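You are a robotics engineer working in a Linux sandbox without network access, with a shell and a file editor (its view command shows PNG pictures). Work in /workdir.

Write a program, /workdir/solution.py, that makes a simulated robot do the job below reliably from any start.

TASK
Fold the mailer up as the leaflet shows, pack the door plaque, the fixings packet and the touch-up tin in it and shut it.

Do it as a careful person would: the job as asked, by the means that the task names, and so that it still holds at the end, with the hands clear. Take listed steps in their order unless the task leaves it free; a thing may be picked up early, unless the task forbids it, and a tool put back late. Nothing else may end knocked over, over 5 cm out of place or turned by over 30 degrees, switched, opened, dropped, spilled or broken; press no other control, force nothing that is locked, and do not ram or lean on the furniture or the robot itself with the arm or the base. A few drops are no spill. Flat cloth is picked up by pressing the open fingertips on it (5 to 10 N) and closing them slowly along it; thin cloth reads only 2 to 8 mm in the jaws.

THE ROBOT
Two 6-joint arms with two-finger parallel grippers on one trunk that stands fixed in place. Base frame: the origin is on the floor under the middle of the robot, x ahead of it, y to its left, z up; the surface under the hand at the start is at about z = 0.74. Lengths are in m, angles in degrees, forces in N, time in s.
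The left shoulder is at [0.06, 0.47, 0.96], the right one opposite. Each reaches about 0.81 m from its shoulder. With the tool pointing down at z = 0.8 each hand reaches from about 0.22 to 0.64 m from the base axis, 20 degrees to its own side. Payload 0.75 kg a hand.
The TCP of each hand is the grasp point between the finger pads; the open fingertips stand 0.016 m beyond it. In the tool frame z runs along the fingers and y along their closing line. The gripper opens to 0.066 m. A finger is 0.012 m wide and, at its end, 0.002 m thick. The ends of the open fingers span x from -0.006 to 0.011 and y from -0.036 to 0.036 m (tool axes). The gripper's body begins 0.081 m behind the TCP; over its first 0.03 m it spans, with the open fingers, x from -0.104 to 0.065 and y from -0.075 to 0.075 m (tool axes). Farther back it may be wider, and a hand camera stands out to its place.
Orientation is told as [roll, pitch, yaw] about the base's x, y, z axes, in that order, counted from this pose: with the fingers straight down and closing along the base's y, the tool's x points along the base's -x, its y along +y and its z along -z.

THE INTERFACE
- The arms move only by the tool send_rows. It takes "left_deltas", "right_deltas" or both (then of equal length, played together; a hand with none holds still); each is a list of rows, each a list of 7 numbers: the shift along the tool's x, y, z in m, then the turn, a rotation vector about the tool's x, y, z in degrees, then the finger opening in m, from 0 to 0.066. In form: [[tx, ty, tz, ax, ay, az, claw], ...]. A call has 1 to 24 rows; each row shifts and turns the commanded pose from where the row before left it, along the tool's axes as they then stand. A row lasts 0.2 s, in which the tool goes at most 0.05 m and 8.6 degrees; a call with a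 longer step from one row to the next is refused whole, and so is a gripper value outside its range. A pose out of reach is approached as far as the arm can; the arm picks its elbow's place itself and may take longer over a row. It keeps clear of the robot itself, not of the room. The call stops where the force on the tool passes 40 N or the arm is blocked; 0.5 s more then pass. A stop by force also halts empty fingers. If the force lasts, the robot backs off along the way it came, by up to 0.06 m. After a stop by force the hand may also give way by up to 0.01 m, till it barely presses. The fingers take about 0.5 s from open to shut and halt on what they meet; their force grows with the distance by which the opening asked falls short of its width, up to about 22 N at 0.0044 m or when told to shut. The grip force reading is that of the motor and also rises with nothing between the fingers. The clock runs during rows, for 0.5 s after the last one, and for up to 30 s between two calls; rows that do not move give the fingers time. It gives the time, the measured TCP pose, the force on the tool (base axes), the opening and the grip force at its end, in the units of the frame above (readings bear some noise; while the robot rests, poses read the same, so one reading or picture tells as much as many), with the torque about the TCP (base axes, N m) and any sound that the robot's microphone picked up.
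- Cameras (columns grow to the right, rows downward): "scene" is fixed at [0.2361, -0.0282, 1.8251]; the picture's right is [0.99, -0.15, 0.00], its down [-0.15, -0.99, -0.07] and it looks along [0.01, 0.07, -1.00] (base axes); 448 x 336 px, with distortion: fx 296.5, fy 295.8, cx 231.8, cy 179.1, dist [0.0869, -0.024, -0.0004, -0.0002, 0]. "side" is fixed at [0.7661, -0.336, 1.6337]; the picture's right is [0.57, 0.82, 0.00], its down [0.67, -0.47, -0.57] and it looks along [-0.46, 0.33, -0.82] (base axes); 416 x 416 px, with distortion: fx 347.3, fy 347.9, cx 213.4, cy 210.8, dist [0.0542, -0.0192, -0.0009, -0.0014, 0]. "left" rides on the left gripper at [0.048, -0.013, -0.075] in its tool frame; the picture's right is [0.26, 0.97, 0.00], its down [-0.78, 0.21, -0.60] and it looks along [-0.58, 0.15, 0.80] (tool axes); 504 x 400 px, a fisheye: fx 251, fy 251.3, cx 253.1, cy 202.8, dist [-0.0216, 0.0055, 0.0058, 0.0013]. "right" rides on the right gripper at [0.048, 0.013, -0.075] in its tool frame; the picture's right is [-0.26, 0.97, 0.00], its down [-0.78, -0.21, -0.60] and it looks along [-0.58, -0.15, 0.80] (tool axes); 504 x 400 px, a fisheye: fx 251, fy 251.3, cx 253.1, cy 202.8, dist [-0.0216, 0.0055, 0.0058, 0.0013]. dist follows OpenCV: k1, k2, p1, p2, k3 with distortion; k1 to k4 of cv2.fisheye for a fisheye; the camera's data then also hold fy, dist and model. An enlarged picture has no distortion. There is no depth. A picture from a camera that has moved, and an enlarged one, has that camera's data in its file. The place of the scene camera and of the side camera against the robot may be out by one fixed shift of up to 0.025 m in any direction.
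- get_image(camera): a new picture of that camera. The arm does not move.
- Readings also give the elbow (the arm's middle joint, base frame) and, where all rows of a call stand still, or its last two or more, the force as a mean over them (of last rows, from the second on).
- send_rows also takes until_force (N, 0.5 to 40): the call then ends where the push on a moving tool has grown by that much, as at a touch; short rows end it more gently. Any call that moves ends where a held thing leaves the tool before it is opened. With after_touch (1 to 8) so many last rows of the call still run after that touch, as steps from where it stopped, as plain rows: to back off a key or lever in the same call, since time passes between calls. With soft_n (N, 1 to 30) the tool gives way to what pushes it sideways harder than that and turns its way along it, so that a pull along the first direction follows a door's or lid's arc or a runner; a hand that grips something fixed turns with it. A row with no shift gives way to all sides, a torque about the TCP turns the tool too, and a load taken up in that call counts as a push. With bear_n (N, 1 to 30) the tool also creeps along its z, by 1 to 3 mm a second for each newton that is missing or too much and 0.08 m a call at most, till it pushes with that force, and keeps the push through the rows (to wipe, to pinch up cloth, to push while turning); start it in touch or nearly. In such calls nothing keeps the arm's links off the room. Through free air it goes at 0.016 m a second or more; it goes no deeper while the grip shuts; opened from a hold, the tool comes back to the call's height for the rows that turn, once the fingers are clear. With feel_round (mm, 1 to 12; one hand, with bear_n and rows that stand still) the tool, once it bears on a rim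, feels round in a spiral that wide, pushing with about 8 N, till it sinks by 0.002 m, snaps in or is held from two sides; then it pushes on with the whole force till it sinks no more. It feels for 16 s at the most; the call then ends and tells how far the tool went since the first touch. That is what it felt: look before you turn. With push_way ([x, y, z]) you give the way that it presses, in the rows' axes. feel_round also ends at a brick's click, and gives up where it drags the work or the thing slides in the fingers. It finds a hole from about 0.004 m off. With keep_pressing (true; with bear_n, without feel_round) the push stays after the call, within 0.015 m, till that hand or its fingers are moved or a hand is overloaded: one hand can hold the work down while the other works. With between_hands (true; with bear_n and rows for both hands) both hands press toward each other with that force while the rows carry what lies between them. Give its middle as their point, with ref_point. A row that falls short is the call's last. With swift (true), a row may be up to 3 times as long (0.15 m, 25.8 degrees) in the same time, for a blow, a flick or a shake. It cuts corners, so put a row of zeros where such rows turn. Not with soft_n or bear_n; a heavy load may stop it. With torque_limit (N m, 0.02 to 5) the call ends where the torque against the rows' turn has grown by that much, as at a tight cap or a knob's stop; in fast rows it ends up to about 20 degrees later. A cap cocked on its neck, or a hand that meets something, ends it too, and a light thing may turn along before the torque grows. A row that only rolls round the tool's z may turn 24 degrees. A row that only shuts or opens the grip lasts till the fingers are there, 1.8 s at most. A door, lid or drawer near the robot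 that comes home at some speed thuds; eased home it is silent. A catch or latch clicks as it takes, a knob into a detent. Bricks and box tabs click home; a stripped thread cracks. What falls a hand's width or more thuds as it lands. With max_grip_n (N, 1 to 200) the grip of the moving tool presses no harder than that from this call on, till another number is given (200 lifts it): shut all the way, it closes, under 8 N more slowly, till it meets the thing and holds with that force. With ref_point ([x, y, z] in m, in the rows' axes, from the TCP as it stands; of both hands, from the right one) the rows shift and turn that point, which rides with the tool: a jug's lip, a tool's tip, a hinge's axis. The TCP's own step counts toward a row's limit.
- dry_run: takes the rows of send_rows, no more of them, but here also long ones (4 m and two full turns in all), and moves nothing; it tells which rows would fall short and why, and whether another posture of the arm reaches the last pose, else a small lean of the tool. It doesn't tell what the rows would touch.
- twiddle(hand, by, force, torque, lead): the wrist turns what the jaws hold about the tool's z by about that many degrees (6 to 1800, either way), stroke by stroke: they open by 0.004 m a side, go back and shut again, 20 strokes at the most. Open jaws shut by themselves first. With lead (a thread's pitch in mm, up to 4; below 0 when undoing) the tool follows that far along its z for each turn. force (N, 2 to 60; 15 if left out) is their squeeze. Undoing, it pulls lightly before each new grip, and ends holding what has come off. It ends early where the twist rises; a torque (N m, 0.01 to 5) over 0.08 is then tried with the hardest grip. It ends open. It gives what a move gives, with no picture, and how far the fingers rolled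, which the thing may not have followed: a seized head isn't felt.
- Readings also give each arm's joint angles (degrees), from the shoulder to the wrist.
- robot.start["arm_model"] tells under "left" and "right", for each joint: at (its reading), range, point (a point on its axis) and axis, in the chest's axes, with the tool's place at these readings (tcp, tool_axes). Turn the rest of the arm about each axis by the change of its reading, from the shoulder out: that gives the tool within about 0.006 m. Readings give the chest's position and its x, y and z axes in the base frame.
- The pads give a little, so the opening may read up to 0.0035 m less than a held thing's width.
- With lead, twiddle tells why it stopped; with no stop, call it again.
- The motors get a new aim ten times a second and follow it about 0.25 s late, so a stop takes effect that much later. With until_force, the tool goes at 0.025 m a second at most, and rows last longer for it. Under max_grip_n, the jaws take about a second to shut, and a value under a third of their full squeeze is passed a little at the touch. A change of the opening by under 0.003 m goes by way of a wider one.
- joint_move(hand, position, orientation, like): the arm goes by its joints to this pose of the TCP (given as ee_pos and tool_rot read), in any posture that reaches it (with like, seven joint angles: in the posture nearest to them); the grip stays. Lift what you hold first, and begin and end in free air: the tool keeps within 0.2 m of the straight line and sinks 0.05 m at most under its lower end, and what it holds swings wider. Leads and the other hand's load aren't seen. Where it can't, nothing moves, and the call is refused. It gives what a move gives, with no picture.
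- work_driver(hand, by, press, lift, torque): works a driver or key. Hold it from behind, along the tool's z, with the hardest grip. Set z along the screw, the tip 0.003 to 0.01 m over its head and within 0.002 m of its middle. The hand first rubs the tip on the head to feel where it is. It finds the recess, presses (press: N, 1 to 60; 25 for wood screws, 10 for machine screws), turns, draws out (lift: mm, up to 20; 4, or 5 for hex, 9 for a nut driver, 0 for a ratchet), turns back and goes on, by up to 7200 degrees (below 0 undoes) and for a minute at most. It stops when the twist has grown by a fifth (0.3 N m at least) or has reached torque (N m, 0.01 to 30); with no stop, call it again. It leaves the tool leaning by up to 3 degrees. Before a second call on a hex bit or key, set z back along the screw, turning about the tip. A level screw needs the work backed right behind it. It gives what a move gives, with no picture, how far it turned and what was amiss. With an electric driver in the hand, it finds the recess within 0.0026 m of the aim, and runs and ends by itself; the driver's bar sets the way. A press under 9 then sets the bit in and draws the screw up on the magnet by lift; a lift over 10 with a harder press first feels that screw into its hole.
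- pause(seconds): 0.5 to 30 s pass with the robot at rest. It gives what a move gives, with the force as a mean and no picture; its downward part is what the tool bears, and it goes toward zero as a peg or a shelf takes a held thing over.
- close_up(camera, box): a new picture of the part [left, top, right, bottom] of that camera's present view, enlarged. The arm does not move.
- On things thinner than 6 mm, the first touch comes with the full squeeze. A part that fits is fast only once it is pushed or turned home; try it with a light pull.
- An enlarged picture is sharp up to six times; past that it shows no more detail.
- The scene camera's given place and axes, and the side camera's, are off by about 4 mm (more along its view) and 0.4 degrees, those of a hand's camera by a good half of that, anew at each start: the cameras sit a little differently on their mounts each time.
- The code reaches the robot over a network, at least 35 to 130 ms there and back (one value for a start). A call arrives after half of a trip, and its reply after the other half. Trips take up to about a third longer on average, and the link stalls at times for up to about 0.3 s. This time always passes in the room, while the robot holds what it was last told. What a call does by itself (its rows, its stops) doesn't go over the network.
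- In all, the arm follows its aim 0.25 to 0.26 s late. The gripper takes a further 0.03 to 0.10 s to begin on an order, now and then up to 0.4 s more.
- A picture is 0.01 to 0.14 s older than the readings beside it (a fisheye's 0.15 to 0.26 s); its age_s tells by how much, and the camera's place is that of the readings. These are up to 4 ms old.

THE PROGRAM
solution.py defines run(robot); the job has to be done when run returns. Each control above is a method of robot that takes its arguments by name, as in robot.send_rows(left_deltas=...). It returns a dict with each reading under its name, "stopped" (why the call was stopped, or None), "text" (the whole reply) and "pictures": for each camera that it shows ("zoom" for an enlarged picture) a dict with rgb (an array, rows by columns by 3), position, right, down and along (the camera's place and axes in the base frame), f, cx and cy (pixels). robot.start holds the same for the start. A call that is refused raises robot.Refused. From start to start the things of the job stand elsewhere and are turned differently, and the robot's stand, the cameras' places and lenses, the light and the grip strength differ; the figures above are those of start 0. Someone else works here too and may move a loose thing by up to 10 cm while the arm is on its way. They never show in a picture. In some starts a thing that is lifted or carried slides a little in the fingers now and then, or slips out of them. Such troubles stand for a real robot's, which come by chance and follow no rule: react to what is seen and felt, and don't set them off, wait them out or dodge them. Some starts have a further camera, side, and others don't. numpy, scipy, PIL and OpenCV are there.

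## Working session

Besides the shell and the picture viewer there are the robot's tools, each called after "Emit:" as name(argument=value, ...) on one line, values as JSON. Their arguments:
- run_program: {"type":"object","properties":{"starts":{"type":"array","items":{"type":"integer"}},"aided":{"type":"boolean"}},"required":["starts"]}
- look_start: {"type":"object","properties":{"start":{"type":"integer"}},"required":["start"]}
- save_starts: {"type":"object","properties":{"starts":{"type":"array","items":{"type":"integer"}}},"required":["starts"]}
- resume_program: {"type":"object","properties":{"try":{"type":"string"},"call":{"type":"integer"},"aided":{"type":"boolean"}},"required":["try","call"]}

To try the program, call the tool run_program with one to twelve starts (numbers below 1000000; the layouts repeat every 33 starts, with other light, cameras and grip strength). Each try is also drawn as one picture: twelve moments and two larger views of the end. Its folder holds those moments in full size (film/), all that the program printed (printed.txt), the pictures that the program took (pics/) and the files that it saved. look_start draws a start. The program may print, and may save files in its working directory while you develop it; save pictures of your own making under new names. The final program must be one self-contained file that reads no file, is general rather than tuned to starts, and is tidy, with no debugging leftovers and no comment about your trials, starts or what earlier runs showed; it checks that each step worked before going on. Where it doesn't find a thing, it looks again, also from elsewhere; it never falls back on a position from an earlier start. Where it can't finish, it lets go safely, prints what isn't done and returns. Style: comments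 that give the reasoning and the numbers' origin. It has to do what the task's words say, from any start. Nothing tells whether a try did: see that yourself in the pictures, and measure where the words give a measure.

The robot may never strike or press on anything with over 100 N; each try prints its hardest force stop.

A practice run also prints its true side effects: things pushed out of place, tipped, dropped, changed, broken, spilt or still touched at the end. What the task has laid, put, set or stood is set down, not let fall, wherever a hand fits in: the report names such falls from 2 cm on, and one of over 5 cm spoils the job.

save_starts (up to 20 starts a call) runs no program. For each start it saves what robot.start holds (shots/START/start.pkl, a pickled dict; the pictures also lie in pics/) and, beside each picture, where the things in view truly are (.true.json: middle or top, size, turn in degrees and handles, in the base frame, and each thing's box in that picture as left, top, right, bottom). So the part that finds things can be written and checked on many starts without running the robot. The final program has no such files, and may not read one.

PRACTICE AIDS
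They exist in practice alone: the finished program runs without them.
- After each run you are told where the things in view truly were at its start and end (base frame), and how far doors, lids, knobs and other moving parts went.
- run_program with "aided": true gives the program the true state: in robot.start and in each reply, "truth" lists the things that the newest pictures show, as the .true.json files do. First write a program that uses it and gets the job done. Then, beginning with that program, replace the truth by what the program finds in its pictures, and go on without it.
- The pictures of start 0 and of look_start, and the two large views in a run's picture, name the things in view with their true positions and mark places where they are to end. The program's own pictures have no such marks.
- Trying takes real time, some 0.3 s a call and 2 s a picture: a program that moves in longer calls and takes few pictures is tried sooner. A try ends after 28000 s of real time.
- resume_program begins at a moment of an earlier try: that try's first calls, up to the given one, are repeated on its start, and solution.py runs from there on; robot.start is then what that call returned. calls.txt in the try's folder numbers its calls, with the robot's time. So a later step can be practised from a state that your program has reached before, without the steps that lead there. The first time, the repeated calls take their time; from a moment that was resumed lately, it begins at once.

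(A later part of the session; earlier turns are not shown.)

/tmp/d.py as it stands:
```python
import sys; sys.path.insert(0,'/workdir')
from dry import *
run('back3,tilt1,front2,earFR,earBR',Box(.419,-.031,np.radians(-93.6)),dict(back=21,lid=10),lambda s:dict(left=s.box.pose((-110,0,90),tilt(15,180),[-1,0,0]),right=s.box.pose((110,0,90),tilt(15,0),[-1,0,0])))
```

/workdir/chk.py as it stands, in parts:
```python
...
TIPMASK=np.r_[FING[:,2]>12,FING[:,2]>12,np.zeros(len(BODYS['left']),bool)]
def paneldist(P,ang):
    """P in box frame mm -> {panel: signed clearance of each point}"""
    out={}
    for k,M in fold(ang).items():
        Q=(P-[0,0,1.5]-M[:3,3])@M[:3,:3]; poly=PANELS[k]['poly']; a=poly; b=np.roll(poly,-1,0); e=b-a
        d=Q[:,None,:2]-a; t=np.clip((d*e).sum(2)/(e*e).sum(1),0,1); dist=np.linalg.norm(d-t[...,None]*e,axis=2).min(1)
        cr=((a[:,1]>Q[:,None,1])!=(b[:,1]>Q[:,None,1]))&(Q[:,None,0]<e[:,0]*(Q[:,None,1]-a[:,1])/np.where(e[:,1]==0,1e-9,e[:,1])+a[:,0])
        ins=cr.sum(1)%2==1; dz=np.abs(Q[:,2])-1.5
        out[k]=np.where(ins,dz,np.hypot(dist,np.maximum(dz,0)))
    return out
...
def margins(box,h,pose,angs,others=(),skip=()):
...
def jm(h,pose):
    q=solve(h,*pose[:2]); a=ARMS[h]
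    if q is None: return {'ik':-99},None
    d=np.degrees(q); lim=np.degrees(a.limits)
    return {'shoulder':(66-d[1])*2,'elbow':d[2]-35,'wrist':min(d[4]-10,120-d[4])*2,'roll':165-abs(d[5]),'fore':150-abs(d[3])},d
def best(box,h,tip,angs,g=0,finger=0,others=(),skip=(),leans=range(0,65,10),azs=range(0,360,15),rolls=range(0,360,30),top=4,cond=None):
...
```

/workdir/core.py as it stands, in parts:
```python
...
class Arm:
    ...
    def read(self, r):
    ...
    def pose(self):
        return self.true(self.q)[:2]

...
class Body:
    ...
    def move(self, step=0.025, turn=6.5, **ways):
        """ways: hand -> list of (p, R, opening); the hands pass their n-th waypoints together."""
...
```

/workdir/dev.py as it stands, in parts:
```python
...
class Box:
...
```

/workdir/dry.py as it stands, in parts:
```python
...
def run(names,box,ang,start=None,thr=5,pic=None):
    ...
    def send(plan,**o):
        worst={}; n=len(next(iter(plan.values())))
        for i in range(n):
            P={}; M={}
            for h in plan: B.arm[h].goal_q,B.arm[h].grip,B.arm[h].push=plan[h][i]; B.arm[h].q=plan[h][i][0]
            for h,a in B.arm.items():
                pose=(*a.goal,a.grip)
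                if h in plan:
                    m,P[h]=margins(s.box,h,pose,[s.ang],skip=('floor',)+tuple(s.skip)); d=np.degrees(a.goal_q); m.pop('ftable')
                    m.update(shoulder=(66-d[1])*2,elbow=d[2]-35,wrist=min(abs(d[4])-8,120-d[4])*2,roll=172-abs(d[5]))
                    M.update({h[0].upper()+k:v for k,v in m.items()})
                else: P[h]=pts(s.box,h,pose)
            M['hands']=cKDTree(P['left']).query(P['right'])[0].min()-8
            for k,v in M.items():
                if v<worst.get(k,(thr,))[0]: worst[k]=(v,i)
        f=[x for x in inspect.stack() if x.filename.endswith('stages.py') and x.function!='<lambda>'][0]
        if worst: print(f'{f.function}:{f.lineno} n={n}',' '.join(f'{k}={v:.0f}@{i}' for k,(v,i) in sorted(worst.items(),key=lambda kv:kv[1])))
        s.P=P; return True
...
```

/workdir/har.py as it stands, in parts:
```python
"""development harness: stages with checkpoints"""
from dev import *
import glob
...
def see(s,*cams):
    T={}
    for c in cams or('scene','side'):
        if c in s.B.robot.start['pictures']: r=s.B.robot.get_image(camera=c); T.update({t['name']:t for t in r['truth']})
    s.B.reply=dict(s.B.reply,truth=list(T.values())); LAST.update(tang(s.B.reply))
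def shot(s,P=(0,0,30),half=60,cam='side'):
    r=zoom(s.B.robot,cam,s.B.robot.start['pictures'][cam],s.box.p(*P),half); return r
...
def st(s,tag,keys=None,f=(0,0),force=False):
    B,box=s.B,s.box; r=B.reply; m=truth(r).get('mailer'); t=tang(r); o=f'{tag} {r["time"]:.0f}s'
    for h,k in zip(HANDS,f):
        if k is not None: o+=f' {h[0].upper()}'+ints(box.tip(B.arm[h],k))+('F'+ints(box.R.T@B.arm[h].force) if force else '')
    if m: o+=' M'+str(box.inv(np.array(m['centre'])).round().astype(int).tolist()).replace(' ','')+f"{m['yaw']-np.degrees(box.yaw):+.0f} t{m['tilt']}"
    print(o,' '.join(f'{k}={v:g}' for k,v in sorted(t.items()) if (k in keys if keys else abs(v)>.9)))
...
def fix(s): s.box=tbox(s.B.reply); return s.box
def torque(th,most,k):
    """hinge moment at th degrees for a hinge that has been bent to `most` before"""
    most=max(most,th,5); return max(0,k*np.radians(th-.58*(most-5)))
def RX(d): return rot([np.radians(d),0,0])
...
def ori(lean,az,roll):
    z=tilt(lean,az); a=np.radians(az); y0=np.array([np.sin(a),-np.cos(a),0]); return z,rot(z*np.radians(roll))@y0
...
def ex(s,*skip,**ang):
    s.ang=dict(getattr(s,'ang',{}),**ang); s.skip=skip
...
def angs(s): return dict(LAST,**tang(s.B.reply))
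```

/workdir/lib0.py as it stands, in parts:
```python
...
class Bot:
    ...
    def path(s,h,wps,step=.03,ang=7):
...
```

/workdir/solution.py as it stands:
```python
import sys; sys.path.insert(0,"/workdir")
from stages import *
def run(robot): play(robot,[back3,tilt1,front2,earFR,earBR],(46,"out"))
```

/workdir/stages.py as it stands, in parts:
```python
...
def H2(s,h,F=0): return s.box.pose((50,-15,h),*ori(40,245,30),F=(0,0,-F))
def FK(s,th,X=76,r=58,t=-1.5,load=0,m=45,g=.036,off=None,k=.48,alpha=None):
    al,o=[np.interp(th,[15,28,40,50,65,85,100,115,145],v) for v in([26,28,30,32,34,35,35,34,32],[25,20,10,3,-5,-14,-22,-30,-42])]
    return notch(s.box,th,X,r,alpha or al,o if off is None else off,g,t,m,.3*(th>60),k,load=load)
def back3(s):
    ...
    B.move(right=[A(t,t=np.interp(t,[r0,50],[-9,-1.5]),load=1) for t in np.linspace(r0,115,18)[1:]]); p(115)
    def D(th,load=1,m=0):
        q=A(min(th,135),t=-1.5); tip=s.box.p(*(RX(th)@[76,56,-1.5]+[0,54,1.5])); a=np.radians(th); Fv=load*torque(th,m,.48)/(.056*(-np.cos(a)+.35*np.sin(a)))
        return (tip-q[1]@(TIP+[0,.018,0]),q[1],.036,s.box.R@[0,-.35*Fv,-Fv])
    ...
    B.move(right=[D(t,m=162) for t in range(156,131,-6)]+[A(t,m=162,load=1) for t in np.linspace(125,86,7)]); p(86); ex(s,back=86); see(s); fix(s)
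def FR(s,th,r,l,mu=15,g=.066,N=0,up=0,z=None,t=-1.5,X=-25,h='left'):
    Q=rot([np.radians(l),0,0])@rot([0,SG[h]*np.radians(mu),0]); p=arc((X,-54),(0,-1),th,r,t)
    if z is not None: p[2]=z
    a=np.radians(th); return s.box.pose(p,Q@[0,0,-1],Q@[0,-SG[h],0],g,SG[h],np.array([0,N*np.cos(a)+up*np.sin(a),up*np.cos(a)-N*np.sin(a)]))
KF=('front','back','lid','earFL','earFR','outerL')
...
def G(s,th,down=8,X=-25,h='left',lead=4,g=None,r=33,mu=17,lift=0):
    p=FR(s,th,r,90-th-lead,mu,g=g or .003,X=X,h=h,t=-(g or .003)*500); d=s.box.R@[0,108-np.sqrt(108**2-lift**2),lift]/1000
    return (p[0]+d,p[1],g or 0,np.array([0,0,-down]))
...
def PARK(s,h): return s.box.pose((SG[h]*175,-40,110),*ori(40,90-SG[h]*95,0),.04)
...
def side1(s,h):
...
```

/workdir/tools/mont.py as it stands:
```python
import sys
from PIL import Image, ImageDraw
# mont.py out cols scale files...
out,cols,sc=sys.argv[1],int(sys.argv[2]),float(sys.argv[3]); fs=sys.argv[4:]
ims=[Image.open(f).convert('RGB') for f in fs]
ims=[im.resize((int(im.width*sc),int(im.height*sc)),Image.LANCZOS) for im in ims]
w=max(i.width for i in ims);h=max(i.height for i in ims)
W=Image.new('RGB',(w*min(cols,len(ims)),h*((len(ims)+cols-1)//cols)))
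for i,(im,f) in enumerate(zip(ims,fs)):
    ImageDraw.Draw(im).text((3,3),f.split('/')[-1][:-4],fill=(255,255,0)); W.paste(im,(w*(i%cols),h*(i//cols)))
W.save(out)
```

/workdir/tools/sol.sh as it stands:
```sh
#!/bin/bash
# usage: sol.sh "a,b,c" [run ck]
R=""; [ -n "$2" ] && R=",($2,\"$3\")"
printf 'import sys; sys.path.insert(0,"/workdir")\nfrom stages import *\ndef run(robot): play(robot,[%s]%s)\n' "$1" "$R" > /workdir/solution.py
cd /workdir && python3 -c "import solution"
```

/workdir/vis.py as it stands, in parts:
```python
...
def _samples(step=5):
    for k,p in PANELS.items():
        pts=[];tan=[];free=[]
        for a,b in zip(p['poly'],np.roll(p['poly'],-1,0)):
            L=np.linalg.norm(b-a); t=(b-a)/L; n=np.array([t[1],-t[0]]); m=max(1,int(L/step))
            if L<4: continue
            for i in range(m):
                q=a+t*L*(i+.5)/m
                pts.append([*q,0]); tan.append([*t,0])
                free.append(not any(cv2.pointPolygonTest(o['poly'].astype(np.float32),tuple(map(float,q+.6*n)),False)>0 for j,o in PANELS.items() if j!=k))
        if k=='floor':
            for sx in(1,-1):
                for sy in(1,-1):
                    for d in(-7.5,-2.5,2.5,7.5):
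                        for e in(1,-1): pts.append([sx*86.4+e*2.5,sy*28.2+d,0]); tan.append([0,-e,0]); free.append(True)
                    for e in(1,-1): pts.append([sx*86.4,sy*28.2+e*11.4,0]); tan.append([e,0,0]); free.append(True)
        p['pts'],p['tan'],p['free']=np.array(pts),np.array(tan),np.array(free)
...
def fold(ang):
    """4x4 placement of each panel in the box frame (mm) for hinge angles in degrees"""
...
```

View /workdir/runs/053_start27/film.png

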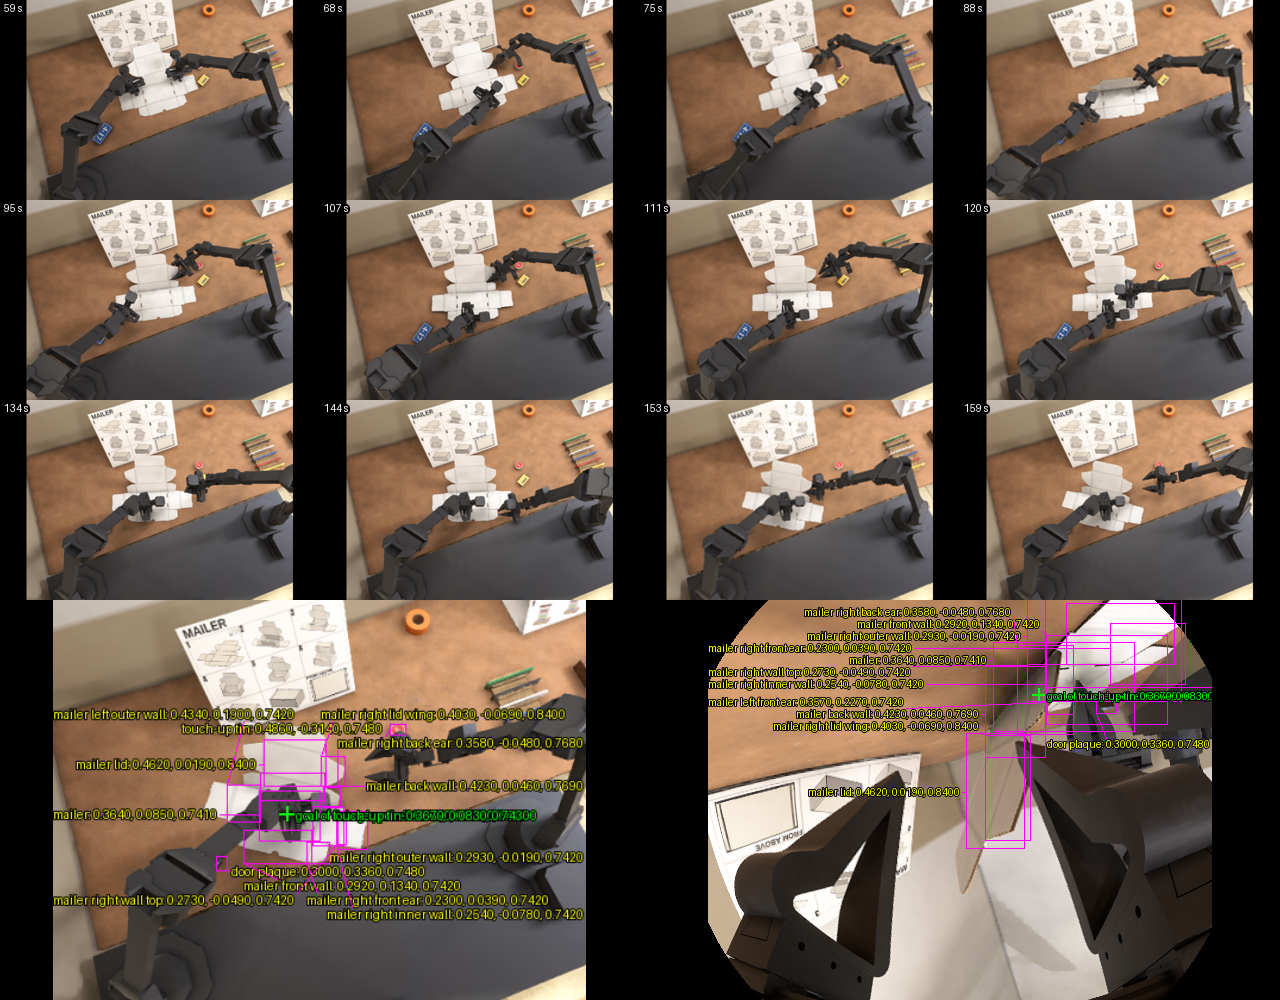

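```bash
cd /workdir; cat > /tmp/e.py <<'E'
import sys; sys.path.insert(0,'/workdir')
from chk import *
for bx in (.419,.435):
  box=Box(bx,-.031,np.radians(-93.6)); print(bx)
  for lid in(-15,-28):
    for tip in((60,-100,3),(35,-105,3),(60,-75,3)):
        print(lid,end=''); best(box,'left',tip,[dict(back=163,lid=lid)],skip=('front','floor','earFR','earFL'),leans=range(25,56,5),azs=range(200,300,10),rolls=range(0,360,15),top=1)
E
python3 /tmp/e.py
```

```text
0.419
-15  left (60, -100, 3) lean 25 az 270 roll 0: tuck=-1 stand=0 lid=4 shoulder=7 [73, 62, 48, -26, 63, 80]
-15  left (35, -105, 3) lean 25 az 250 roll 330: tuck=-1 stand=1 lid=7 shoulder=30 [71, 51, 72, -27, 43, 95]
-15  left (60, -75, 3) lean 35 az 270 roll 90: lid=-1 tuck=-1 stand=-0 wingR=1 [74, 64, 48, -38, 61, -2]
-28  left (60, -100, 3) lean 25 az 270 roll 0: stand=0 tuck=2 shoulder=7 elbow=13 [73, 62, 48, -26, 63, 80]
-28  left (35, -105, 3) lean 25 az 250 roll 330: tuck=-1 stand=1 lid=19 shoulder=30 [71, 51, 72, -27, 43, 95]
-28  left (60, -75, 3) lean 40 az 270 roll 0: stand=2 tuck=3 shoulder=4 elbow=17 [75, 64, 52, -45, 59, 94]
0.435
-15  left (60, -100, 3) lean 35 az 270 roll 0: tuck=-0 stand=0 shoulder=7 lid=15 [75, 63, 52, -39, 60, 89]
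-15  left (35, -105, 3) lean 30 az 270 roll 0: tuck=-1 stand=4 lid=14 shoulder=18 [73, 57, 62, -35, 55, 88]
-15  left (60, -75, 3) lean 45 az 270 roll 0: tuck=-1 shoulder=1 stand=2 lid=6 [75, 65, 51, -51, 59, 98]
-28  left (60, -100, 3) lean 30 az 270 roll 0: tuck=2 shoulder=6 stand=8 elbow=14 [73, 63, 49, -32, 61, 84]
-28  left (35, -105, 3) lean 30 az 250 roll 345: tuck=1 stand=8 lid=26 shoulder=30 [71, 51, 74, -35, 39, 87]
-28  left (60, -75, 3) lean 40 az 270 roll 0: shoulder=2 tuck=3 stand=12 elbow=14 [74, 65, 49, -45, 59, 92]
```

```bash
cd /workdir; cp stages.py cache/stages_old1.py; python3 - <<'E'
s=open('stages.py').read()
a=s.index("    def D(th,load=1,m=0):"); b=s.index("def FR(s,th")
s=s[:a]+'''    ex(s,'back','earBR','wingR',back=128,lid=-15)
    B.move(right=[A(122,load=1),A(128,load=1),None]); p(128)
    B.move(right=[A(t,m=128,load=1) for t in np.linspace(122,70,9)]); p(70); ex(s,'back','earBR','wingR',back=72,lid=0)
def H3(s,h,F=0): return s.box.pose((40,-92,h),*ori(27,250,335),F=(0,0,-F))
def back4(s):
    B=s.B; p=lambda tag:st(s,tag,K,f=(0,1),force=True); A=lambda *a,**k:FK(s,*a,**k)
    B.move(left=[H2(s,7),H2(s,30),H3(s,30),H3(s,14)],free=True); B.move(left=[H3(s,7),H3(s,7,16),None],step=.003); p('held')
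    B.move(right=[A(t,m=128,load=1) for t in np.linspace(76,128,10)]); p(128)
    def D(th,load=1,m=0):
        q=A(min(th,135),t=-1.5); tip=s.box.p(*(RX(th)@[76,56,-1.5]+[0,54,1.5])); f=load*torque(th,m,.48)/.056
        return (tip-q[1]@(TIP+[0,.018,0]),q[1],.036,s.box.R@RX(th)@[0,-.3*f,f])
    ex(s,'back','earBR','wingR',back=145,lid=-10)
    B.move(right=[D(t) for t in range(133,149,5)]); p(148); ex(s,'back','earBR','wingR',back=162,lid=-25)
    B.move(right=[D(t) for t in (152,156,160,163)]+[None]*2); p(163); shot(s,(40,0,30),70)
    B.move(right=[D(t,m=162) for t in range(156,131,-6)]+[A(t,m=162,load=1) for t in np.linspace(125,84,7)]); p(86); ex(s,back=86,lid=0); see(s); p('rest')
def turned(s,pose,ph):
    Q=s.box.R@RX(ph)@s.box.R.T; c=s.box.p(0,-54,1.5); return (c+Q@(pose[0]-c),Q@pose[1],*pose[2:])
def lift1(s):
    B=s.B; p=lambda tag:st(s,tag,K,f=(0,1),force=True); A=lambda *a,**k:FK(s,*a,alpha=40,**k); th=88
    ex(s,'back','lid','earBR','wingR',back=th)
    B.move(right=[A(th,72,52,g=g,off=o) for g,o in((.036,-12),(.028,-8),(.02,-6),(.012,-6),(.004,-6))]+[(*A(th,72,52,g=.003,off=-6)[:2],0),None,None]); p('pinched'); print(B.arm['right'].opening)
    P=(*A(th,72,52,g=.003,off=-6)[:2],0)
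    B.move(right=[turned(s,P,a) for a in range(5,31,5)]); p(30)
    B.move(right=[turned(s,P,a) for a in range(35,61,5)]+[None]); p(60); shot(s,(40,0,30),90)
    B.move(right=[turned(s,P,a) for a in range(55,24,-5)]); p(25)
    B.move(left=[H3(s,7),H3(s,30),H3(s,70)],right=[turned(s,P,a) for a in(20,10,0)],step=.015); p('down')
    B.move(right=[A(th,72,52,t=-12,g=.024,off=-6),None,A(th,140,95,t=-12,g=.024,off=-6)],step=.015); see(s); p('let go'); fix(s)
def grip0(s):
    B=s.B; h,X='left',-45; mv=lambda W,**k:B.move(**{h:W},**k); A=lambda *a,**k:G(s,*a,X=X,h=h,**k); th=angs(s)['front']; p=lambda tag:st(s,tag,KF,f=(0,0),force=True); ex(s,front=th)
    def O(r,g): return FR(s,th,r,46,17,g=g,X=X,t=-g*500-2)
    B.move(left=[FR(s,60,130,30,17,X=X),O(85,.03)],right=[PARK(s,'right')],free=True); ex(s,'front'); p('before')
    mv([O(36,.03),None],step=.012); p('round')
    mv([A(44,0,lead=0),None,None,None]); p('pinched'); print(B.arm[h].opening)
    mv([A(t,d) for t,d in((50,2),(56,3),(63,4),(70,6),(78,8),(86,12),(86,16))]+[None]); ex(s,front=86); see(s); p('upright'); fix(s); s.hold=(h,X)
'''+s[b:]
s+="def sideR(s): fix(s); side1(s,'right')\n"
open('stages.py','w').write(s)
E
sed -i "s/back3,tilt1,front2,earFR,earBR/back3,back4,lift1,grip0,earFR,earBR,sideR/; s/back=21,lid=10/back=21,lid=10,front=0/" /tmp/d.py; sed -i "s/see(s); p('let go'); fix(s)\$/see(s); p('let go'); fix(s); ex(s,front=30)/" stages.py; python3 /tmp/d.py
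```

```text
back3:36 n=7 RearBR=-2@4 RwingR=-2@5 Rtable=1@5
back3:37 n=17 RearBR=-4@0 RwingR=-4@0 Rback=4@0
back4:45 n=10 Rlid=2@1
0.0662
grip0:68 n=32 Lstand=-44@31
grip0:69 n=6 Lstand=-42@0
grip0:70 n=4 Lstand=-4@0
0.0662
grip0:71 n=14 Lstand=1@0
ear:110 n=6 Rfront=-1@5
ear:111 n=6 Rfront=-1@3
0.0662
ear:113 n=10 Rfront=-1@0
ear:110 n=6 RwingR=-1@5
ear:111 n=6 RwingR=-1@3
0.0662
ear:113 n=10 RwingR=-1@2
side1:154 n=4 hands=-7@2 Rlid=1@2 Rtuck=1@2 RwingR=2@2
side1:155 n=5 hands=-7@0 Rtuck=-1@0 Rlid=-1@0 RwingR=1@2
side1:156 n=13 RearFR=-4@3 Rlid=-1@0 RwingR=-1@0 Rtuck=-0@0 hands=0@0
0.0662
side1:157 n=32 hands=-8@26 Rtuck=-1@25 Rlid=-1@0 RwingR=-1@0
```

```bash
cd /workdir; tools/sol.sh back3,back4,lift1 46 out
```

```text
(no output)
```

Emit:
resume_program(try="046_start27", call=29, aided=true)

```text
start 27: the program ran to its end; ended at 121 s after 32 calls; force stops 0; side effects: none; picture: runs/054_start27/film.png
truly, at the start (base frame, m): mailer middle [0.324, -0.002, 0.741], turned -87.0 degrees; door plaque middle [0.3, 0.336, 0.748], turned 127.0 degrees; mailer inside top [0.328, -0.002, 0.743], turned -87.0 degrees; fixings packet middle [0.381, -0.291, 0.748], turned 132.0 degrees; touch-up tin middle [0.486, -0.314, 0.748], turned -162.0 degrees; mailer left back ear middle [0.403, 0.116, 0.741], turned to 0.0 degrees (shut 90.0, open 0.0); mailer left lid wing middle [0.49, 0.112, 0.741], turned to 0.0 degrees (shut 90.0, open 0.0); mailer left outer wall middle [0.317, 0.124, 0.741], turned to -0.0 degrees (shut 90.0, open 0.0); mailer left wall top middle [0.316, 0.16, 0.741], turned to 0.0 degrees (shut 90.0, open 0.0); mailer back wall middle [0.41, 0.002, 0.741], turned to -0.0 degrees (shut 90.0, open 0.0); mailer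 left inner wall middle [0.314, 0.195, 0.741], turned to 0.0 degrees (shut 90.0, open 0.0); mailer lid middle [0.495, 0.006, 0.741], turned to -0.0 degrees (shut 90.0, open 0.0); mailer left front ear middle [0.233, 0.107, 0.741], turned to -0.0 degrees (shut 90.0, open 0.0); mailer tuck flap middle [0.576, 0.011, 0.741], turned to -0.0 degrees (shut 90.0, open 0.0); mailer front wall middle [0.238, -0.006, 0.741], turned to 0.0 degrees (shut 90.0, open 0.0); mailer right back ear middle [0.414, -0.111, 0.741], turned to 0.0 degrees (shut 90.0, open 0.0)
truly, at the end (base frame, m): mailer middle [0.404, -0.015, 0.741], turned -96.0 degrees; door plaque middle [0.3, 0.336, 0.748], turned 127.0 degrees; mailer inside top [0.408, -0.015, 0.743], turned -96.0 degrees; fixings packet middle [0.39, -0.3, 0.748], turned 119.0 degrees; touch-up tin middle [0.486, -0.314, 0.748], turned -162.0 degrees; mailer right lid wing middle [0.488, -0.13, 0.851], turned to 7.7 degrees (shut 90.0, open 0.0); mailer right back ear middle [0.456, -0.135, 0.771], turned to -1.1 degrees (shut 90.0, open 0.0); mailer right front ear middle [0.31, -0.12, 0.75], turned to 0.3 degrees (shut 90.0, open 0.0); mailer front wall middle [0.32, -0.007, 0.751], turned to 16.2 degrees (shut 90.0, open 0.0); mailer right wall top middle [0.388, -0.176, 0.742], turned to 0.4 degrees (shut 90.0, open 0.0); mailer right inner wall middle [0.385, -0.211, 0.742], turned to 0.2 degrees (shut 90.0, open 0.0); mailer right outer wall middle [0.392, -0.14, 0.742], turned to 0.2 degrees (shut 90.0, open 0.0); mailer back wall middle [0.467, -0.021, 0.773], turned to 73.8 degrees (shut 90.0, open 0.0); mailer lid middle [0.502, -0.025, 0.85], turned to -12.9 degrees (shut 90.0, open 0.0); mailer left front ear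 middle [0.333, 0.107, 0.751], turned to 1.3 degrees (shut 90.0, open 0.0); mailer tuck flap middle [0.541, -0.029, 0.92], turned to -1.3 degrees (shut 90.0, open 0.0)
truly, parts that move: mailer left back ear turns from 90 (shut) to 0 (open) degrees: 0 at the start, 0 to 0.1 on the way, 0.1 at the end; mailer left lid wing turns from 90 (shut) to 0 (open) degrees: 0 at the start, 0 to 0 on the way, 0 at the end; mailer left outer wall turns from 90 (shut) to 0 (open) degrees: -0 at the start, -0 to -0 on the way, -0 at the end; mailer left wall top turns from 90 (shut) to 0 (open) degrees: 0 at the start, 0 to 0.7 on the way, 0.7 at the end; mailer back wall turns from 90 (shut) to 0 (open) degrees: -0 at the start, -0 to 140.3 on the way, 73.8 at the end; mailer left inner wall turns from 90 (shut) to 0 (open) degrees: 0 at the start, -0.1 to 0 on the way, -0.1 at the end; mailer lid turns from 90 (shut) to 0 (open) degrees: -0 at the start, -32.1 to 9.5 on the way, -12.9 at the end; mailer left front ear turns from 90 (shut) to 0 (open) degrees: -0 at the start, -0 to 1.3 on the way, 1.3 at the end
held 76s R[111,129,21] M[0,0,1]-0 t0 back=21.2 earBR=0.1 front=0.2 lid=9.5 wingR=1.3
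in 78s R[77,113,16] M[-1,-1,1]-0 t0 back=23.9 earBR=0.8 front=0.2 lid=8.9 wingR=3.5
115 82s R[76,29,53] M[-1,-1,1]-0 t0 back=115.7 earBR=1.3 front=0.2 lid=-18.5 wingR=-36.1
128 83s R[76,20,49] M[-1,-1,1]-0 t0 back=126 earBR=1 front=0.1 lid=-14.1 wingR=-12.3
70 85s R[76,74,56] M[-1,-1,1]-0 t0 back=69.3 earBR=1 front=0.1 lid=-1.3 wingR=-11.1
== back3 call 43
held 92s L[39,-92,6]F[-8,-2,23] R[76,76,57]F[3,-9,4] M[0,-4,2]-2 t0 back=64.4 earBR=1 front=0 lid=-1.3 wingR=-11.1
128 95s L[39,-93,6]F[-6,-1,24] R[76,15,46]F[-9,17,-4] M[0,-5,2]-2 t0 back=126.5 earBR=0.9 front=0 lid=-12.7 wingR=-12.3
148 96s L[39,-93,6]F[-3,-1,24] R[75,11,37]F[-1,10,18] M[0,-5,1]-2 t0 back=136.8 earBR=-1.7 front=-0 lid=-27.2 wingR=-12.3
163 98s L[39,-93,6]F[1,1,25] R[74,11,33]F[2,6,26] M[0,-5,1]-2 t0 back=140.2 earBR=-7.2 front=-0 lid=-32 wingR=-12.3
86 101s L[39,-93,6]F[2,2,24] R[76,61,60]F[6,-13,5] M[0,-5,2]-2 t0 back=77.6 earBR=-1.1 front=0 lid=-11.2 wingR=-11
rest 101s L[39,-93,6]F[2,2,24] R[76,61,60]F[6,-13,5] M[0,-5,2]-2 t0 back=77.5 earBR=-1.1 front=0 lid=-11.2 wingR=-11
== back4 call 52
pinched 109s L[38,-93,6]F[1,1,25] R[76,62,52]F[7,-9,4] M[-1,-5,2]-2 t0 back=78.8 earBR=-1.1 front=0.1 lid=-18.8 wingR=13
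0.0078
30 110s L[38,-93,6]F[0,1,27] R[75,21,104]F[-5,12,-10] M[-2,-12,27]-1 t28 back=81.8 earBR=-1.1 front=27.8 lid=-18.6 wingR=12.2
60 113s L[41,-98,6]F[5,-2,24] R[81,-28,130]F[-8,19,0] M[9,-23,42]-8 t47 back=81.7 earBR=-1.1 front=46.7 lid=-15.1 wingR=23.8
25 115s L[37,-91,6]F[2,3,26] R[77,31,97]F[11,-10,5] M[2,-6,22]-4 t22 back=79.8 earBR=-1.1 front=22.1 lid=-25.4 wingR=29.7
down 118s L[43,-94,72]F[-2,-1,-8] R[73,58,57]F[5,-11,6] M[1,-6,2]+2 t0 back=83.5 earBR=-1.1 front=16.2 lid=-23.3 wingR=21.9
let go 120s L[44,-94,73]F[1,1,-9] R[140,68,97]F[-5,13,-7] M[-15,-16,1]-2 t0 back=73.8 earBR=-1.1 front=16.2 lid=-12.9 wingR=7.7
== lift1 call 61
```

```bash
cd /workdir; cat > /tmp/e.py <<'E'
import sys; sys.path.insert(0,'/workdir')
from chk import *
from har import RX
box=Box(.419,-.031,np.radians(-93.6))
for th in(62,80,100,130,163):
    for X in (60,80):
        print(th,end=''); tip=(RX(th)@[X,54,-6]+[0,54,1.5]).round()
        best(box,'right',tip,[dict(back=th,lid=l) for l in ((0,-12) if th<120 else (-10,-30))],leans=range(10,81,10),azs=range(-30,91,10),rolls=range(0,360,30),top=2)
E
python3 /tmp/e.py
```

```text
Still running in the background as job /tmp/bash_jobs.1000/fe8d3f49ec59 (pid 5400).
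```

```bash
cat /tmp/bash_jobs.1000/fe8d3f49ec59/stdout; kill -- -$(cat /tmp/bash_jobs.1000/fe8d3f49ec59/pid); cd /workdir; which gcc cc g++ clang; python3 -c "import numba" 
```

```text
which: no gcc in (/usr/local/sbin:/usr/local/bin:/usr/sbin:/usr/bin:/sbin:/bin)
which: no cc in (/usr/local/sbin:/usr/local/bin:/usr/sbin:/usr/bin:/sbin:/bin)
which: no g++ in (/usr/local/sbin:/usr/local/bin:/usr/sbin:/usr/bin:/sbin:/bin)
which: no clang in (/usr/local/sbin:/usr/local/bin:/usr/sbin:/usr/bin:/sbin:/bin)
Traceback (most recent call last):
  File "<string>", line 1, in <module>
    import numba
ModuleNotFoundError: No module named 'numba'
```

```bash
cd /workdir; python3 - <<'E'
s=open('chk.py').read()
a=s.index("def paneldist"); b=s.index("START=")
s=s[:a]+'''DM={}
for k,p in PANELS.items():
    lo=p['poly'].min(0)-40; n=((p['poly'].max(0)+40-lo)*2).astype(int); im=np.full(n[::-1],255,np.uint8); cv2.fillPoly(im,[np.round((p['poly']-lo)*2).astype(np.int32)],0)
    DM[k]=(lo,n-1,cv2.distanceTransform(im,cv2.DIST_L2,5)/2)
FC={}
def paneldist(P,ang):
    """P in box frame mm -> {panel: clearance of each point}"""
    out={}; key=tuple(sorted(ang.items()))
    if key not in FC: FC[key]=fold(ang)
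    for k,M in FC[key].items():
        Q=(P-([0,0,1.5]+M[:3,3]))@M[:3,:3]; lo,n,D=DM[k]; i=np.clip((Q[:,:2]-lo)*2+.5,0,n).astype(int)
        out[k]=np.hypot(D[i[:,1],i[:,0]],np.maximum(np.abs(Q[:,2])-1.5,0))
    return out
'''+s[b:]
s=s.replace("from dev import *","import os; os.environ['OPENBLAS_NUM_THREADS']='1'\nfrom dev import *")
s+='''
def search(box,h,tip,angs,g=0,finger=0,others=(),skip=(),lean=(0,80),az=(-180,180),roll=(0,360),n=500,top=2,tag=''):
    """random search, then local refinement; tip may be a function of a vector in [0,1]^2"""
    rs=np.random.RandomState(0); trees=[cKDTree(O) for O in others]; lo,hi=np.array([lean,az,roll,(0,1),(0,1)],float).T; T=tip if callable(tip) else lambda u:tip
    def f(x,floor=-1e9):
        pose=box.pose(T(x[3:]),*ori(*x[:3]),g,finger); m,P=margins(box,h,pose,angs,trees,skip); q=None
        if min(m.values())>floor: j,q=jm(h,pose); m.update(j)
        v=np.array(list(m.values()),float); return v.min()+.05*np.minimum(v,15).mean(),x,m,q
    C=[]
    for i in range(n): C.append(f(lo+(hi-lo)*rs.rand(5),0 if i>20 else -1e9)); 
    C=sorted([c for c in C if c[3] is not None],key=lambda c:-c[0])[:top+2]; R=[]
    for c in C:
        for i in range(90):
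            d=f(np.clip(c[1]+rs.randn(5)*[5,8,12,.25,.25]*(1-i/110),lo,hi),c[0]-1)
            if d[3] is not None and d[0]>c[0]: c=d
        R.append(c)
    for v,x,m,q in sorted(R,key=lambda c:-c[0])[:top]: print(f'{tag} {h} {np.round(T(x[3:])).astype(int).tolist()} ori{tuple(np.round(x[:3]).astype(int).tolist())}:',' '.join(f'{k}={v:.0f}' for k,v in sorted(m.items(),key=lambda kv:kv[1])[:4]),q.round().astype(int).tolist(),flush=True)
'''
open('chk.py','w').write(s)
E
cat > /tmp/e.py <<'E'
import sys; sys.path.insert(0,'/workdir')
from chk import *
from har import RX
box=Box(.419,-.031,np.radians(-93.6))
for th in(62,80,100,130,163):
    search(box,'right',lambda u:RX(th)@[55+25*u[0],50+6*u[1],-6]+[0,54,1.5],[dict(back=th,lid=l) for l in ((0,-12) if th<120 else (-10,-30))],az=(-30,90),tag=th,top=3)
E
time timeout 500 python3 /tmp/e.py
```

```text
62 right [80, 86, 48] ori(6, -17, 267): lid=0 wingR=0 back=11 tuck=15 [38, 49, 63, 3, 63, -126]
62 right [80, 85, 46] ori(62, 9, 279): earBR=0 wingR=0 back=10 table=15 [20, 51, 84, 79, 61, 150]
62 right [55, 84, 46] ori(33, -15, 358): back=0 lid=0 wingR=0 earBR=16 [34, 41, 85, 37, 33, -67]
80 right [80, 70, 55] ori(54, 35, 245): wingR=0 earBR=10 lid=12 shoulder=14 [22, 59, 60, 54, 81, 126]
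80 right [80, 70, 55] ori(60, 13, 260): earBR=0 wingR=0 back=13 lid=21 [21, 49, 85, 75, 62, 133]
80 right [74, 70, 56] ori(0, -25, 313): lid=0 tuck=0 wingR=0 back=18 [41, 51, 56, 0, 73, -68]
100 right [80, 50, 56] ori(53, 44, 326): wingR=11 roll=11 shoulder=12 elbow=20 [24, 60, 55, 50, 87, -154]
100 right [80, 50, 58] ori(54, 43, 328): wingR=11 shoulder=12 roll=12 elbow=21 [23, 60, 56, 51, 87, -153]
100 right [80, 50, 57] ori(63, 36, 30): wingR=11 shoulder=12 earBR=14 back=25 [21, 60, 62, 61, 85, -93]
130 right [77, 26, 44] ori(48, 44, 173): wingR=20 shoulder=20 table=24 elbow=29 [26, 56, 64, 47, 80, 51]
130 right [80, 23, 48] ori(51, 45, 222): wingR=19 shoulder=19 elbow=30 table=31 [25, 56, 65, 49, 82, 98]
130 right [80, 24, 47] ori(45, 50, 360): wingR=19 shoulder=19 elbow=26 tuck=26 [27, 56, 61, 43, 84, -123]
163 right [80, 6, 23] ori(24, 42, 105): wingR=39 shoulder=40 lid=41 elbow=42 [35, 46, 77, 27, 61, -3]
163 right [79, 5, 23] ori(25, 41, 99): wingR=39 shoulder=39 lid=41 elbow=42 [35, 46, 77, 29, 61, -9]
163 right [80, 8, 22] ori(26, 41, 192): wingR=38 shoulder=39 lid=41 earBR=42 [34, 47, 78, 30, 61, 82]
real	1m35.678s
user	1m33.453s
sys	0m0.291s
```

```bash
cd /workdir; cat > /tmp/e.py <<'E'
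import sys; sys.path.insert(0,'/workdir')
from chk import *
from har import RX
box=Box(.419,-.031,np.radians(-93.6))
w=int(sys.argv[1])
for th in(35,50,65,80):
    search(box,'right',lambda u:RX(th)@[70+10*u[0],50+6*u[1],-6]+[0,54,1.5],[dict(back=th,lid=3,wingR=w)],lean=(45,85),az=(-20,60),tag=f'{w} {th}',top=2,n=900)
E
python3 /tmp/e.py 12 > /tmp/o1 & python3 /tmp/e.py 28 > /tmp/o2; wait; cat /tmp/o1 /tmp/o2
```

```text
12 35 right [80, 98, 25] ori(51, -20, 256): earBR=0 back=7 wingR=13 table=15 [28, 43, 100, 102, 30, 125]
12 35 right [80, 101, 27] ori(60, -20, 34): earBR=0 wingR=9 back=9 table=16 [25, 46, 101, 115, 39, -111]
12 50 right [80, 95, 41] ori(65, 16, 44): earBR=0 wingR=0 back=10 shoulder=15 [18, 59, 71, 73, 70, -81]
12 50 right [80, 93, 39] ori(59, -20, 271): earBR=0 wingR=0 back=9 table=16 [27, 43, 104, 115, 37, 127]
12 65 right [80, 83, 50] ori(68, 19, 7): earBR=0 wingR=0 back=14 shoulder=15 [18, 58, 71, 74, 74, -120]
12 65 right [80, 83, 50] ori(73, 7, 29): earBR=0 wingR=0 back=13 table=15 [18, 55, 84, 89, 68, -108]
12 80 right [80, 70, 56] ori(60, 34, 90): wingR=8 shoulder=8 earBR=12 back=16 [21, 62, 57, 59, 83, -30]
12 80 right [80, 70, 56] ori(67, 31, 351): earBR=7 shoulder=7 wingR=8 back=18 [19, 62, 61, 67, 84, -133]
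28 35 right [80, 98, 25] ori(51, -20, 256): earBR=0 back=7 wingR=9 table=15 [28, 43, 100, 102, 30, 125]
28 35 right [80, 101, 27] ori(58, -20, 39): earBR=0 wingR=6 back=9 table=18 [26, 45, 100, 112, 36, -101]
28 50 right [80, 95, 41] ori(65, 16, 44): earBR=0 wingR=0 back=10 shoulder=15 [18, 59, 71, 73, 70, -81]
28 50 right [80, 94, 40] ori(63, -20, 1): earBR=0 wingR=0 back=9 table=15 [26, 44, 104, 119, 42, -147]
28 65 right [80, 83, 49] ori(58, 34, 0): earBR=3 wingR=3 shoulder=4 back=13 [20, 64, 52, 57, 84, -118]
28 65 right [80, 83, 48] ori(73, 16, 34): earBR=0 wingR=8 back=12 shoulder=13 [18, 59, 74, 81, 74, -97]
28 80 right [80, 70, 56] ori(57, 33, 81): earBR=11 wingR=12 shoulder=12 back=15 [21, 60, 59, 57, 81, -38]
28 80 right [80, 70, 56] ori(53, 37, 241): shoulder=11 wingR=11 earBR=12 back=17 [22, 60, 56, 52, 83, 123]
```

```bash
cd /workdir; ls runs/054_start27/pics | tr '\n' ' '; python3 tools/mont.py view/a.png 2 1.3 $(ls runs/054_start27/pics/*zoom.png)
```

```text
048_scene.json 048_scene.png 049_side.json 049_side.png 069_zoom.json 069_zoom.png 072_scene.json 072_scene.png 073_side.json 073_side.png 078_zoom.json 078_zoom.png 083_scene.json 083_scene.png 084_side.json 084_side.png 
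```

View /workdir/view/a.png

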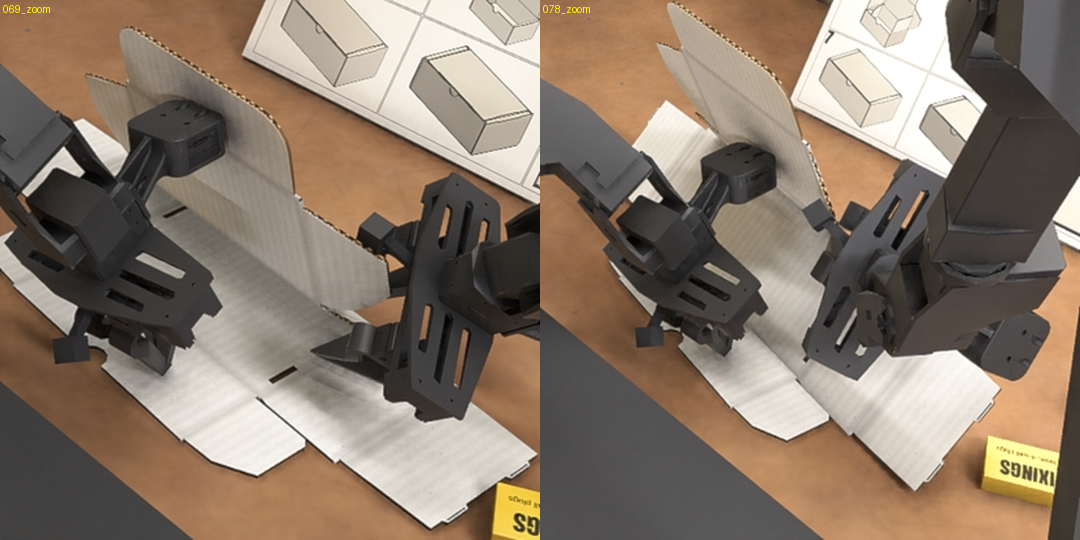

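```bash
cd /workdir; python3 - <<'E'
s=open('chk.py').read()
s=s.replace("    if key not in FC: FC[key]=fold(ang)\n","    if key not in FC: FC[key]=fold(ang)\n    if ang.get('nose'): P=(P-[0,-54,1.5])@rot([np.radians(ang['nose']),0,0])+[0,-54,1.5]\n    if ang.get('pitch'): P=(P-[0,54,1.5])@rot([-np.radians(ang['pitch']),0,0])+[0,54,1.5]\n")
open('chk.py','w').write(s)
E
cat > /tmp/e.py <<'E'
import sys; sys.path.insert(0,'/workdir')
from chk import *
bx=float(sys.argv[1])
box=Box(bx,-.031,np.radians(-93.6))
for lid,tuck in((-25,-10),(-35,-20)):
    A=[dict(back=t,lid=lid,tuck=tuck) for t in(130,142,153,163)]
    search(box,'left',lambda u:(20+50*u[0],-105+25*u[1],3),A,skip=('front','floor','earFR','earFL'),lean=(10,55),az=(190,300),tag=f'{bx} {lid}',top=2,n=400)
E
python3 /tmp/e.py .419 > /tmp/o1 & python3 /tmp/e.py .445 > /tmp/o2; wait; cat /tmp/o1 /tmp/o2
```

```text
0.419 -25 left [35, -102, 3] ori(12, 221, 43): lid=0 tuck=0 stand=15 shoulder=24 [65, 54, 62, -3, 52, -29]
0.419 -25 left [52, -80, 3] ori(24, 236, 41): lid=0 tuck=0 stand=16 wingR=20 [68, 54, 66, -18, 41, 1]
0.419 -35 left [35, -102, 3] ori(12, 221, 43): lid=0 tuck=0 stand=15 shoulder=24 [65, 54, 62, -3, 52, -29]
0.419 -35 left [60, -80, 3] ori(21, 245, 54): lid=0 tuck=0 shoulder=15 stand=16 [68, 58, 56, -18, 51, -4]
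0.445 -25 left [58, -91, 3] ori(47, 223, 55): lid=1 tuck=1 wrist=3 table=6 [66, 50, 87, -104, 12, 59]
0.445 -25 left [41, -104, 3] ori(31, 250, 344): tuck=1 lid=12 stand=18 shoulder=27 [70, 52, 71, -36, 40, 88]
0.445 -35 left [40, -91, 3] ori(40, 247, 245): stand=7 tuck=7 roll=10 lid=12 [70, 51, 80, -58, 32, -155]
0.445 -35 left [46, -95, 3] ori(36, 262, 79): tuck=7 stand=7 shoulder=17 lid=18 [73, 57, 63, -43, 49, 7]
```

```bash
cd /workdir; cat > /tmp/e.py <<'E'
import sys; sys.path.insert(0,'/workdir')
from chk import *
from har import RX
for b in eval(sys.argv[1]):
    box=Box(b[0],b[1],np.radians(b[2]))
    A=[dict(back=t,lid=-32,tuck=-15) for t in(135,150,163)]+[dict(nose=60,front=60,back=85,lid=-25)]
    search(box,'left',lambda u:(30+30*u[0],-97+10*u[1],3),A,skip=('front','floor','earFR','earFL'),lean=(25,55),az=(230,320),roll=(40,130),tag=f'{b}',top=1,n=150)
    search(box,'right',lambda u:RX(72)@[74+4*u[0],52+3*u[1],-6]+[0,54,1.5],[dict(back=72,lid=0,wingR=15)],lean=(45,80),az=(10,70),tag='   ',top=1,n=250)
E
python3 /tmp/e.py "[(.44,-.03,-105),(.44,-.03,-120),(.42,-.02,-120),(.42,0,-135)]" > /tmp/o1 & python3 /tmp/e.py "[(.445,-.05,-93),(.44,0,-120),(.43,-.05,-110),(.40,0,-135)]" > /tmp/o2; wait; cat /tmp/o1 /tmp/o2
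```

```text
(0.44, -0.03, -105) left [45, -97, 3] ori(34, 300, 63): stand=2 wingR=3 shoulder=3 tuck=4 [74, 64, 48, -36, 71, 39]
    right [77, 77, 52] ori(68, 39, 280): shoulder=8 wingR=8 earBR=8 table=9 [17, 62, 64, 69, 82, 155]
(0.44, -0.03, -120) left [30, -94, 3] ori(46, 250, 52): stand=10 tuck=10 wrist=10 table=10 [63, 41, 105, -139, 15, 97]
    right [76, 76, 51] ori(71, 49, 34): shoulder=18 wingR=18 earBR=18 back=18 [17, 57, 77, 75, 79, -99]
(0.42, -0.02, -120) left [33, -91, 3] ori(26, 262, 81): tuck=1 stand=3 lid=6 back=15 [66, 41, 93, -29, 25, -29]
    right [78, 77, 51] ori(72, 53, 30): shoulder=19 table=20 wingR=20 back=22 [19, 56, 79, 74, 80, -105]
(0.42, 0, -135) left [32, -97, 3] ori(46, 241, 51): tuck=9 table=9 stand=11 fore=12 [51, 37, 118, 138, 25, 152]
    right [78, 76, 50] ori(70, 70, 34): wingR=23 lid=23 table=23 shoulder=25 [22, 54, 84, 74, 77, -102]
(0.445, -0.05, -93) left [53, -97, 3] ori(35, 262, 40): tuck=4 stand=5 shoulder=5 elbow=15 [73, 64, 50, -38, 55, 42]
    right [78, 77, 52] ori(65, 14, 360): earBR=0 wingR=0 back=9 shoulder=18 [17, 57, 72, 73, 71, -125]
(0.44, 0, -120) left [34, -91, 3] ori(44, 254, 44): tuck=8 stand=9 table=11 wrist=13 [63, 39, 109, -132, 16, 103]
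    right [78, 77, 52] ori(71, 47, 30): wingR=17 shoulder=17 earBR=18 back=19 [20, 57, 77, 78, 75, -102]
(0.43, -0.05, -110) left [34, -96, 3] ori(25, 251, 73): tuck=1 lid=4 stand=7 back=17 [67, 48, 78, -21, 33, -29]
    right [78, 76, 51] ori(70, 43, 20): wingR=14 back=14 shoulder=14 earBR=14 [15, 59, 72, 70, 83, -111]
(0.4, 0, -135) left [35, -94, 3] ori(47, 238, 44): table=5 stand=6 tuck=6 roll=8 [53, 37, 120, 139, 27, 157]
    right [78, 76, 50] ori(69, 69, 33): wingR=23 lid=23 table=24 tuck=27 [23, 51, 90, 75, 75, -107]
```

```bash
cd /workdir; python3 tools/mont.py view/a.png 4 .72 $(for i in 0 3 5 8 9 11 14 17 20 22 25 30; do echo shots/$i/pics/*scene.png; done)
```

```text
(no output)
```

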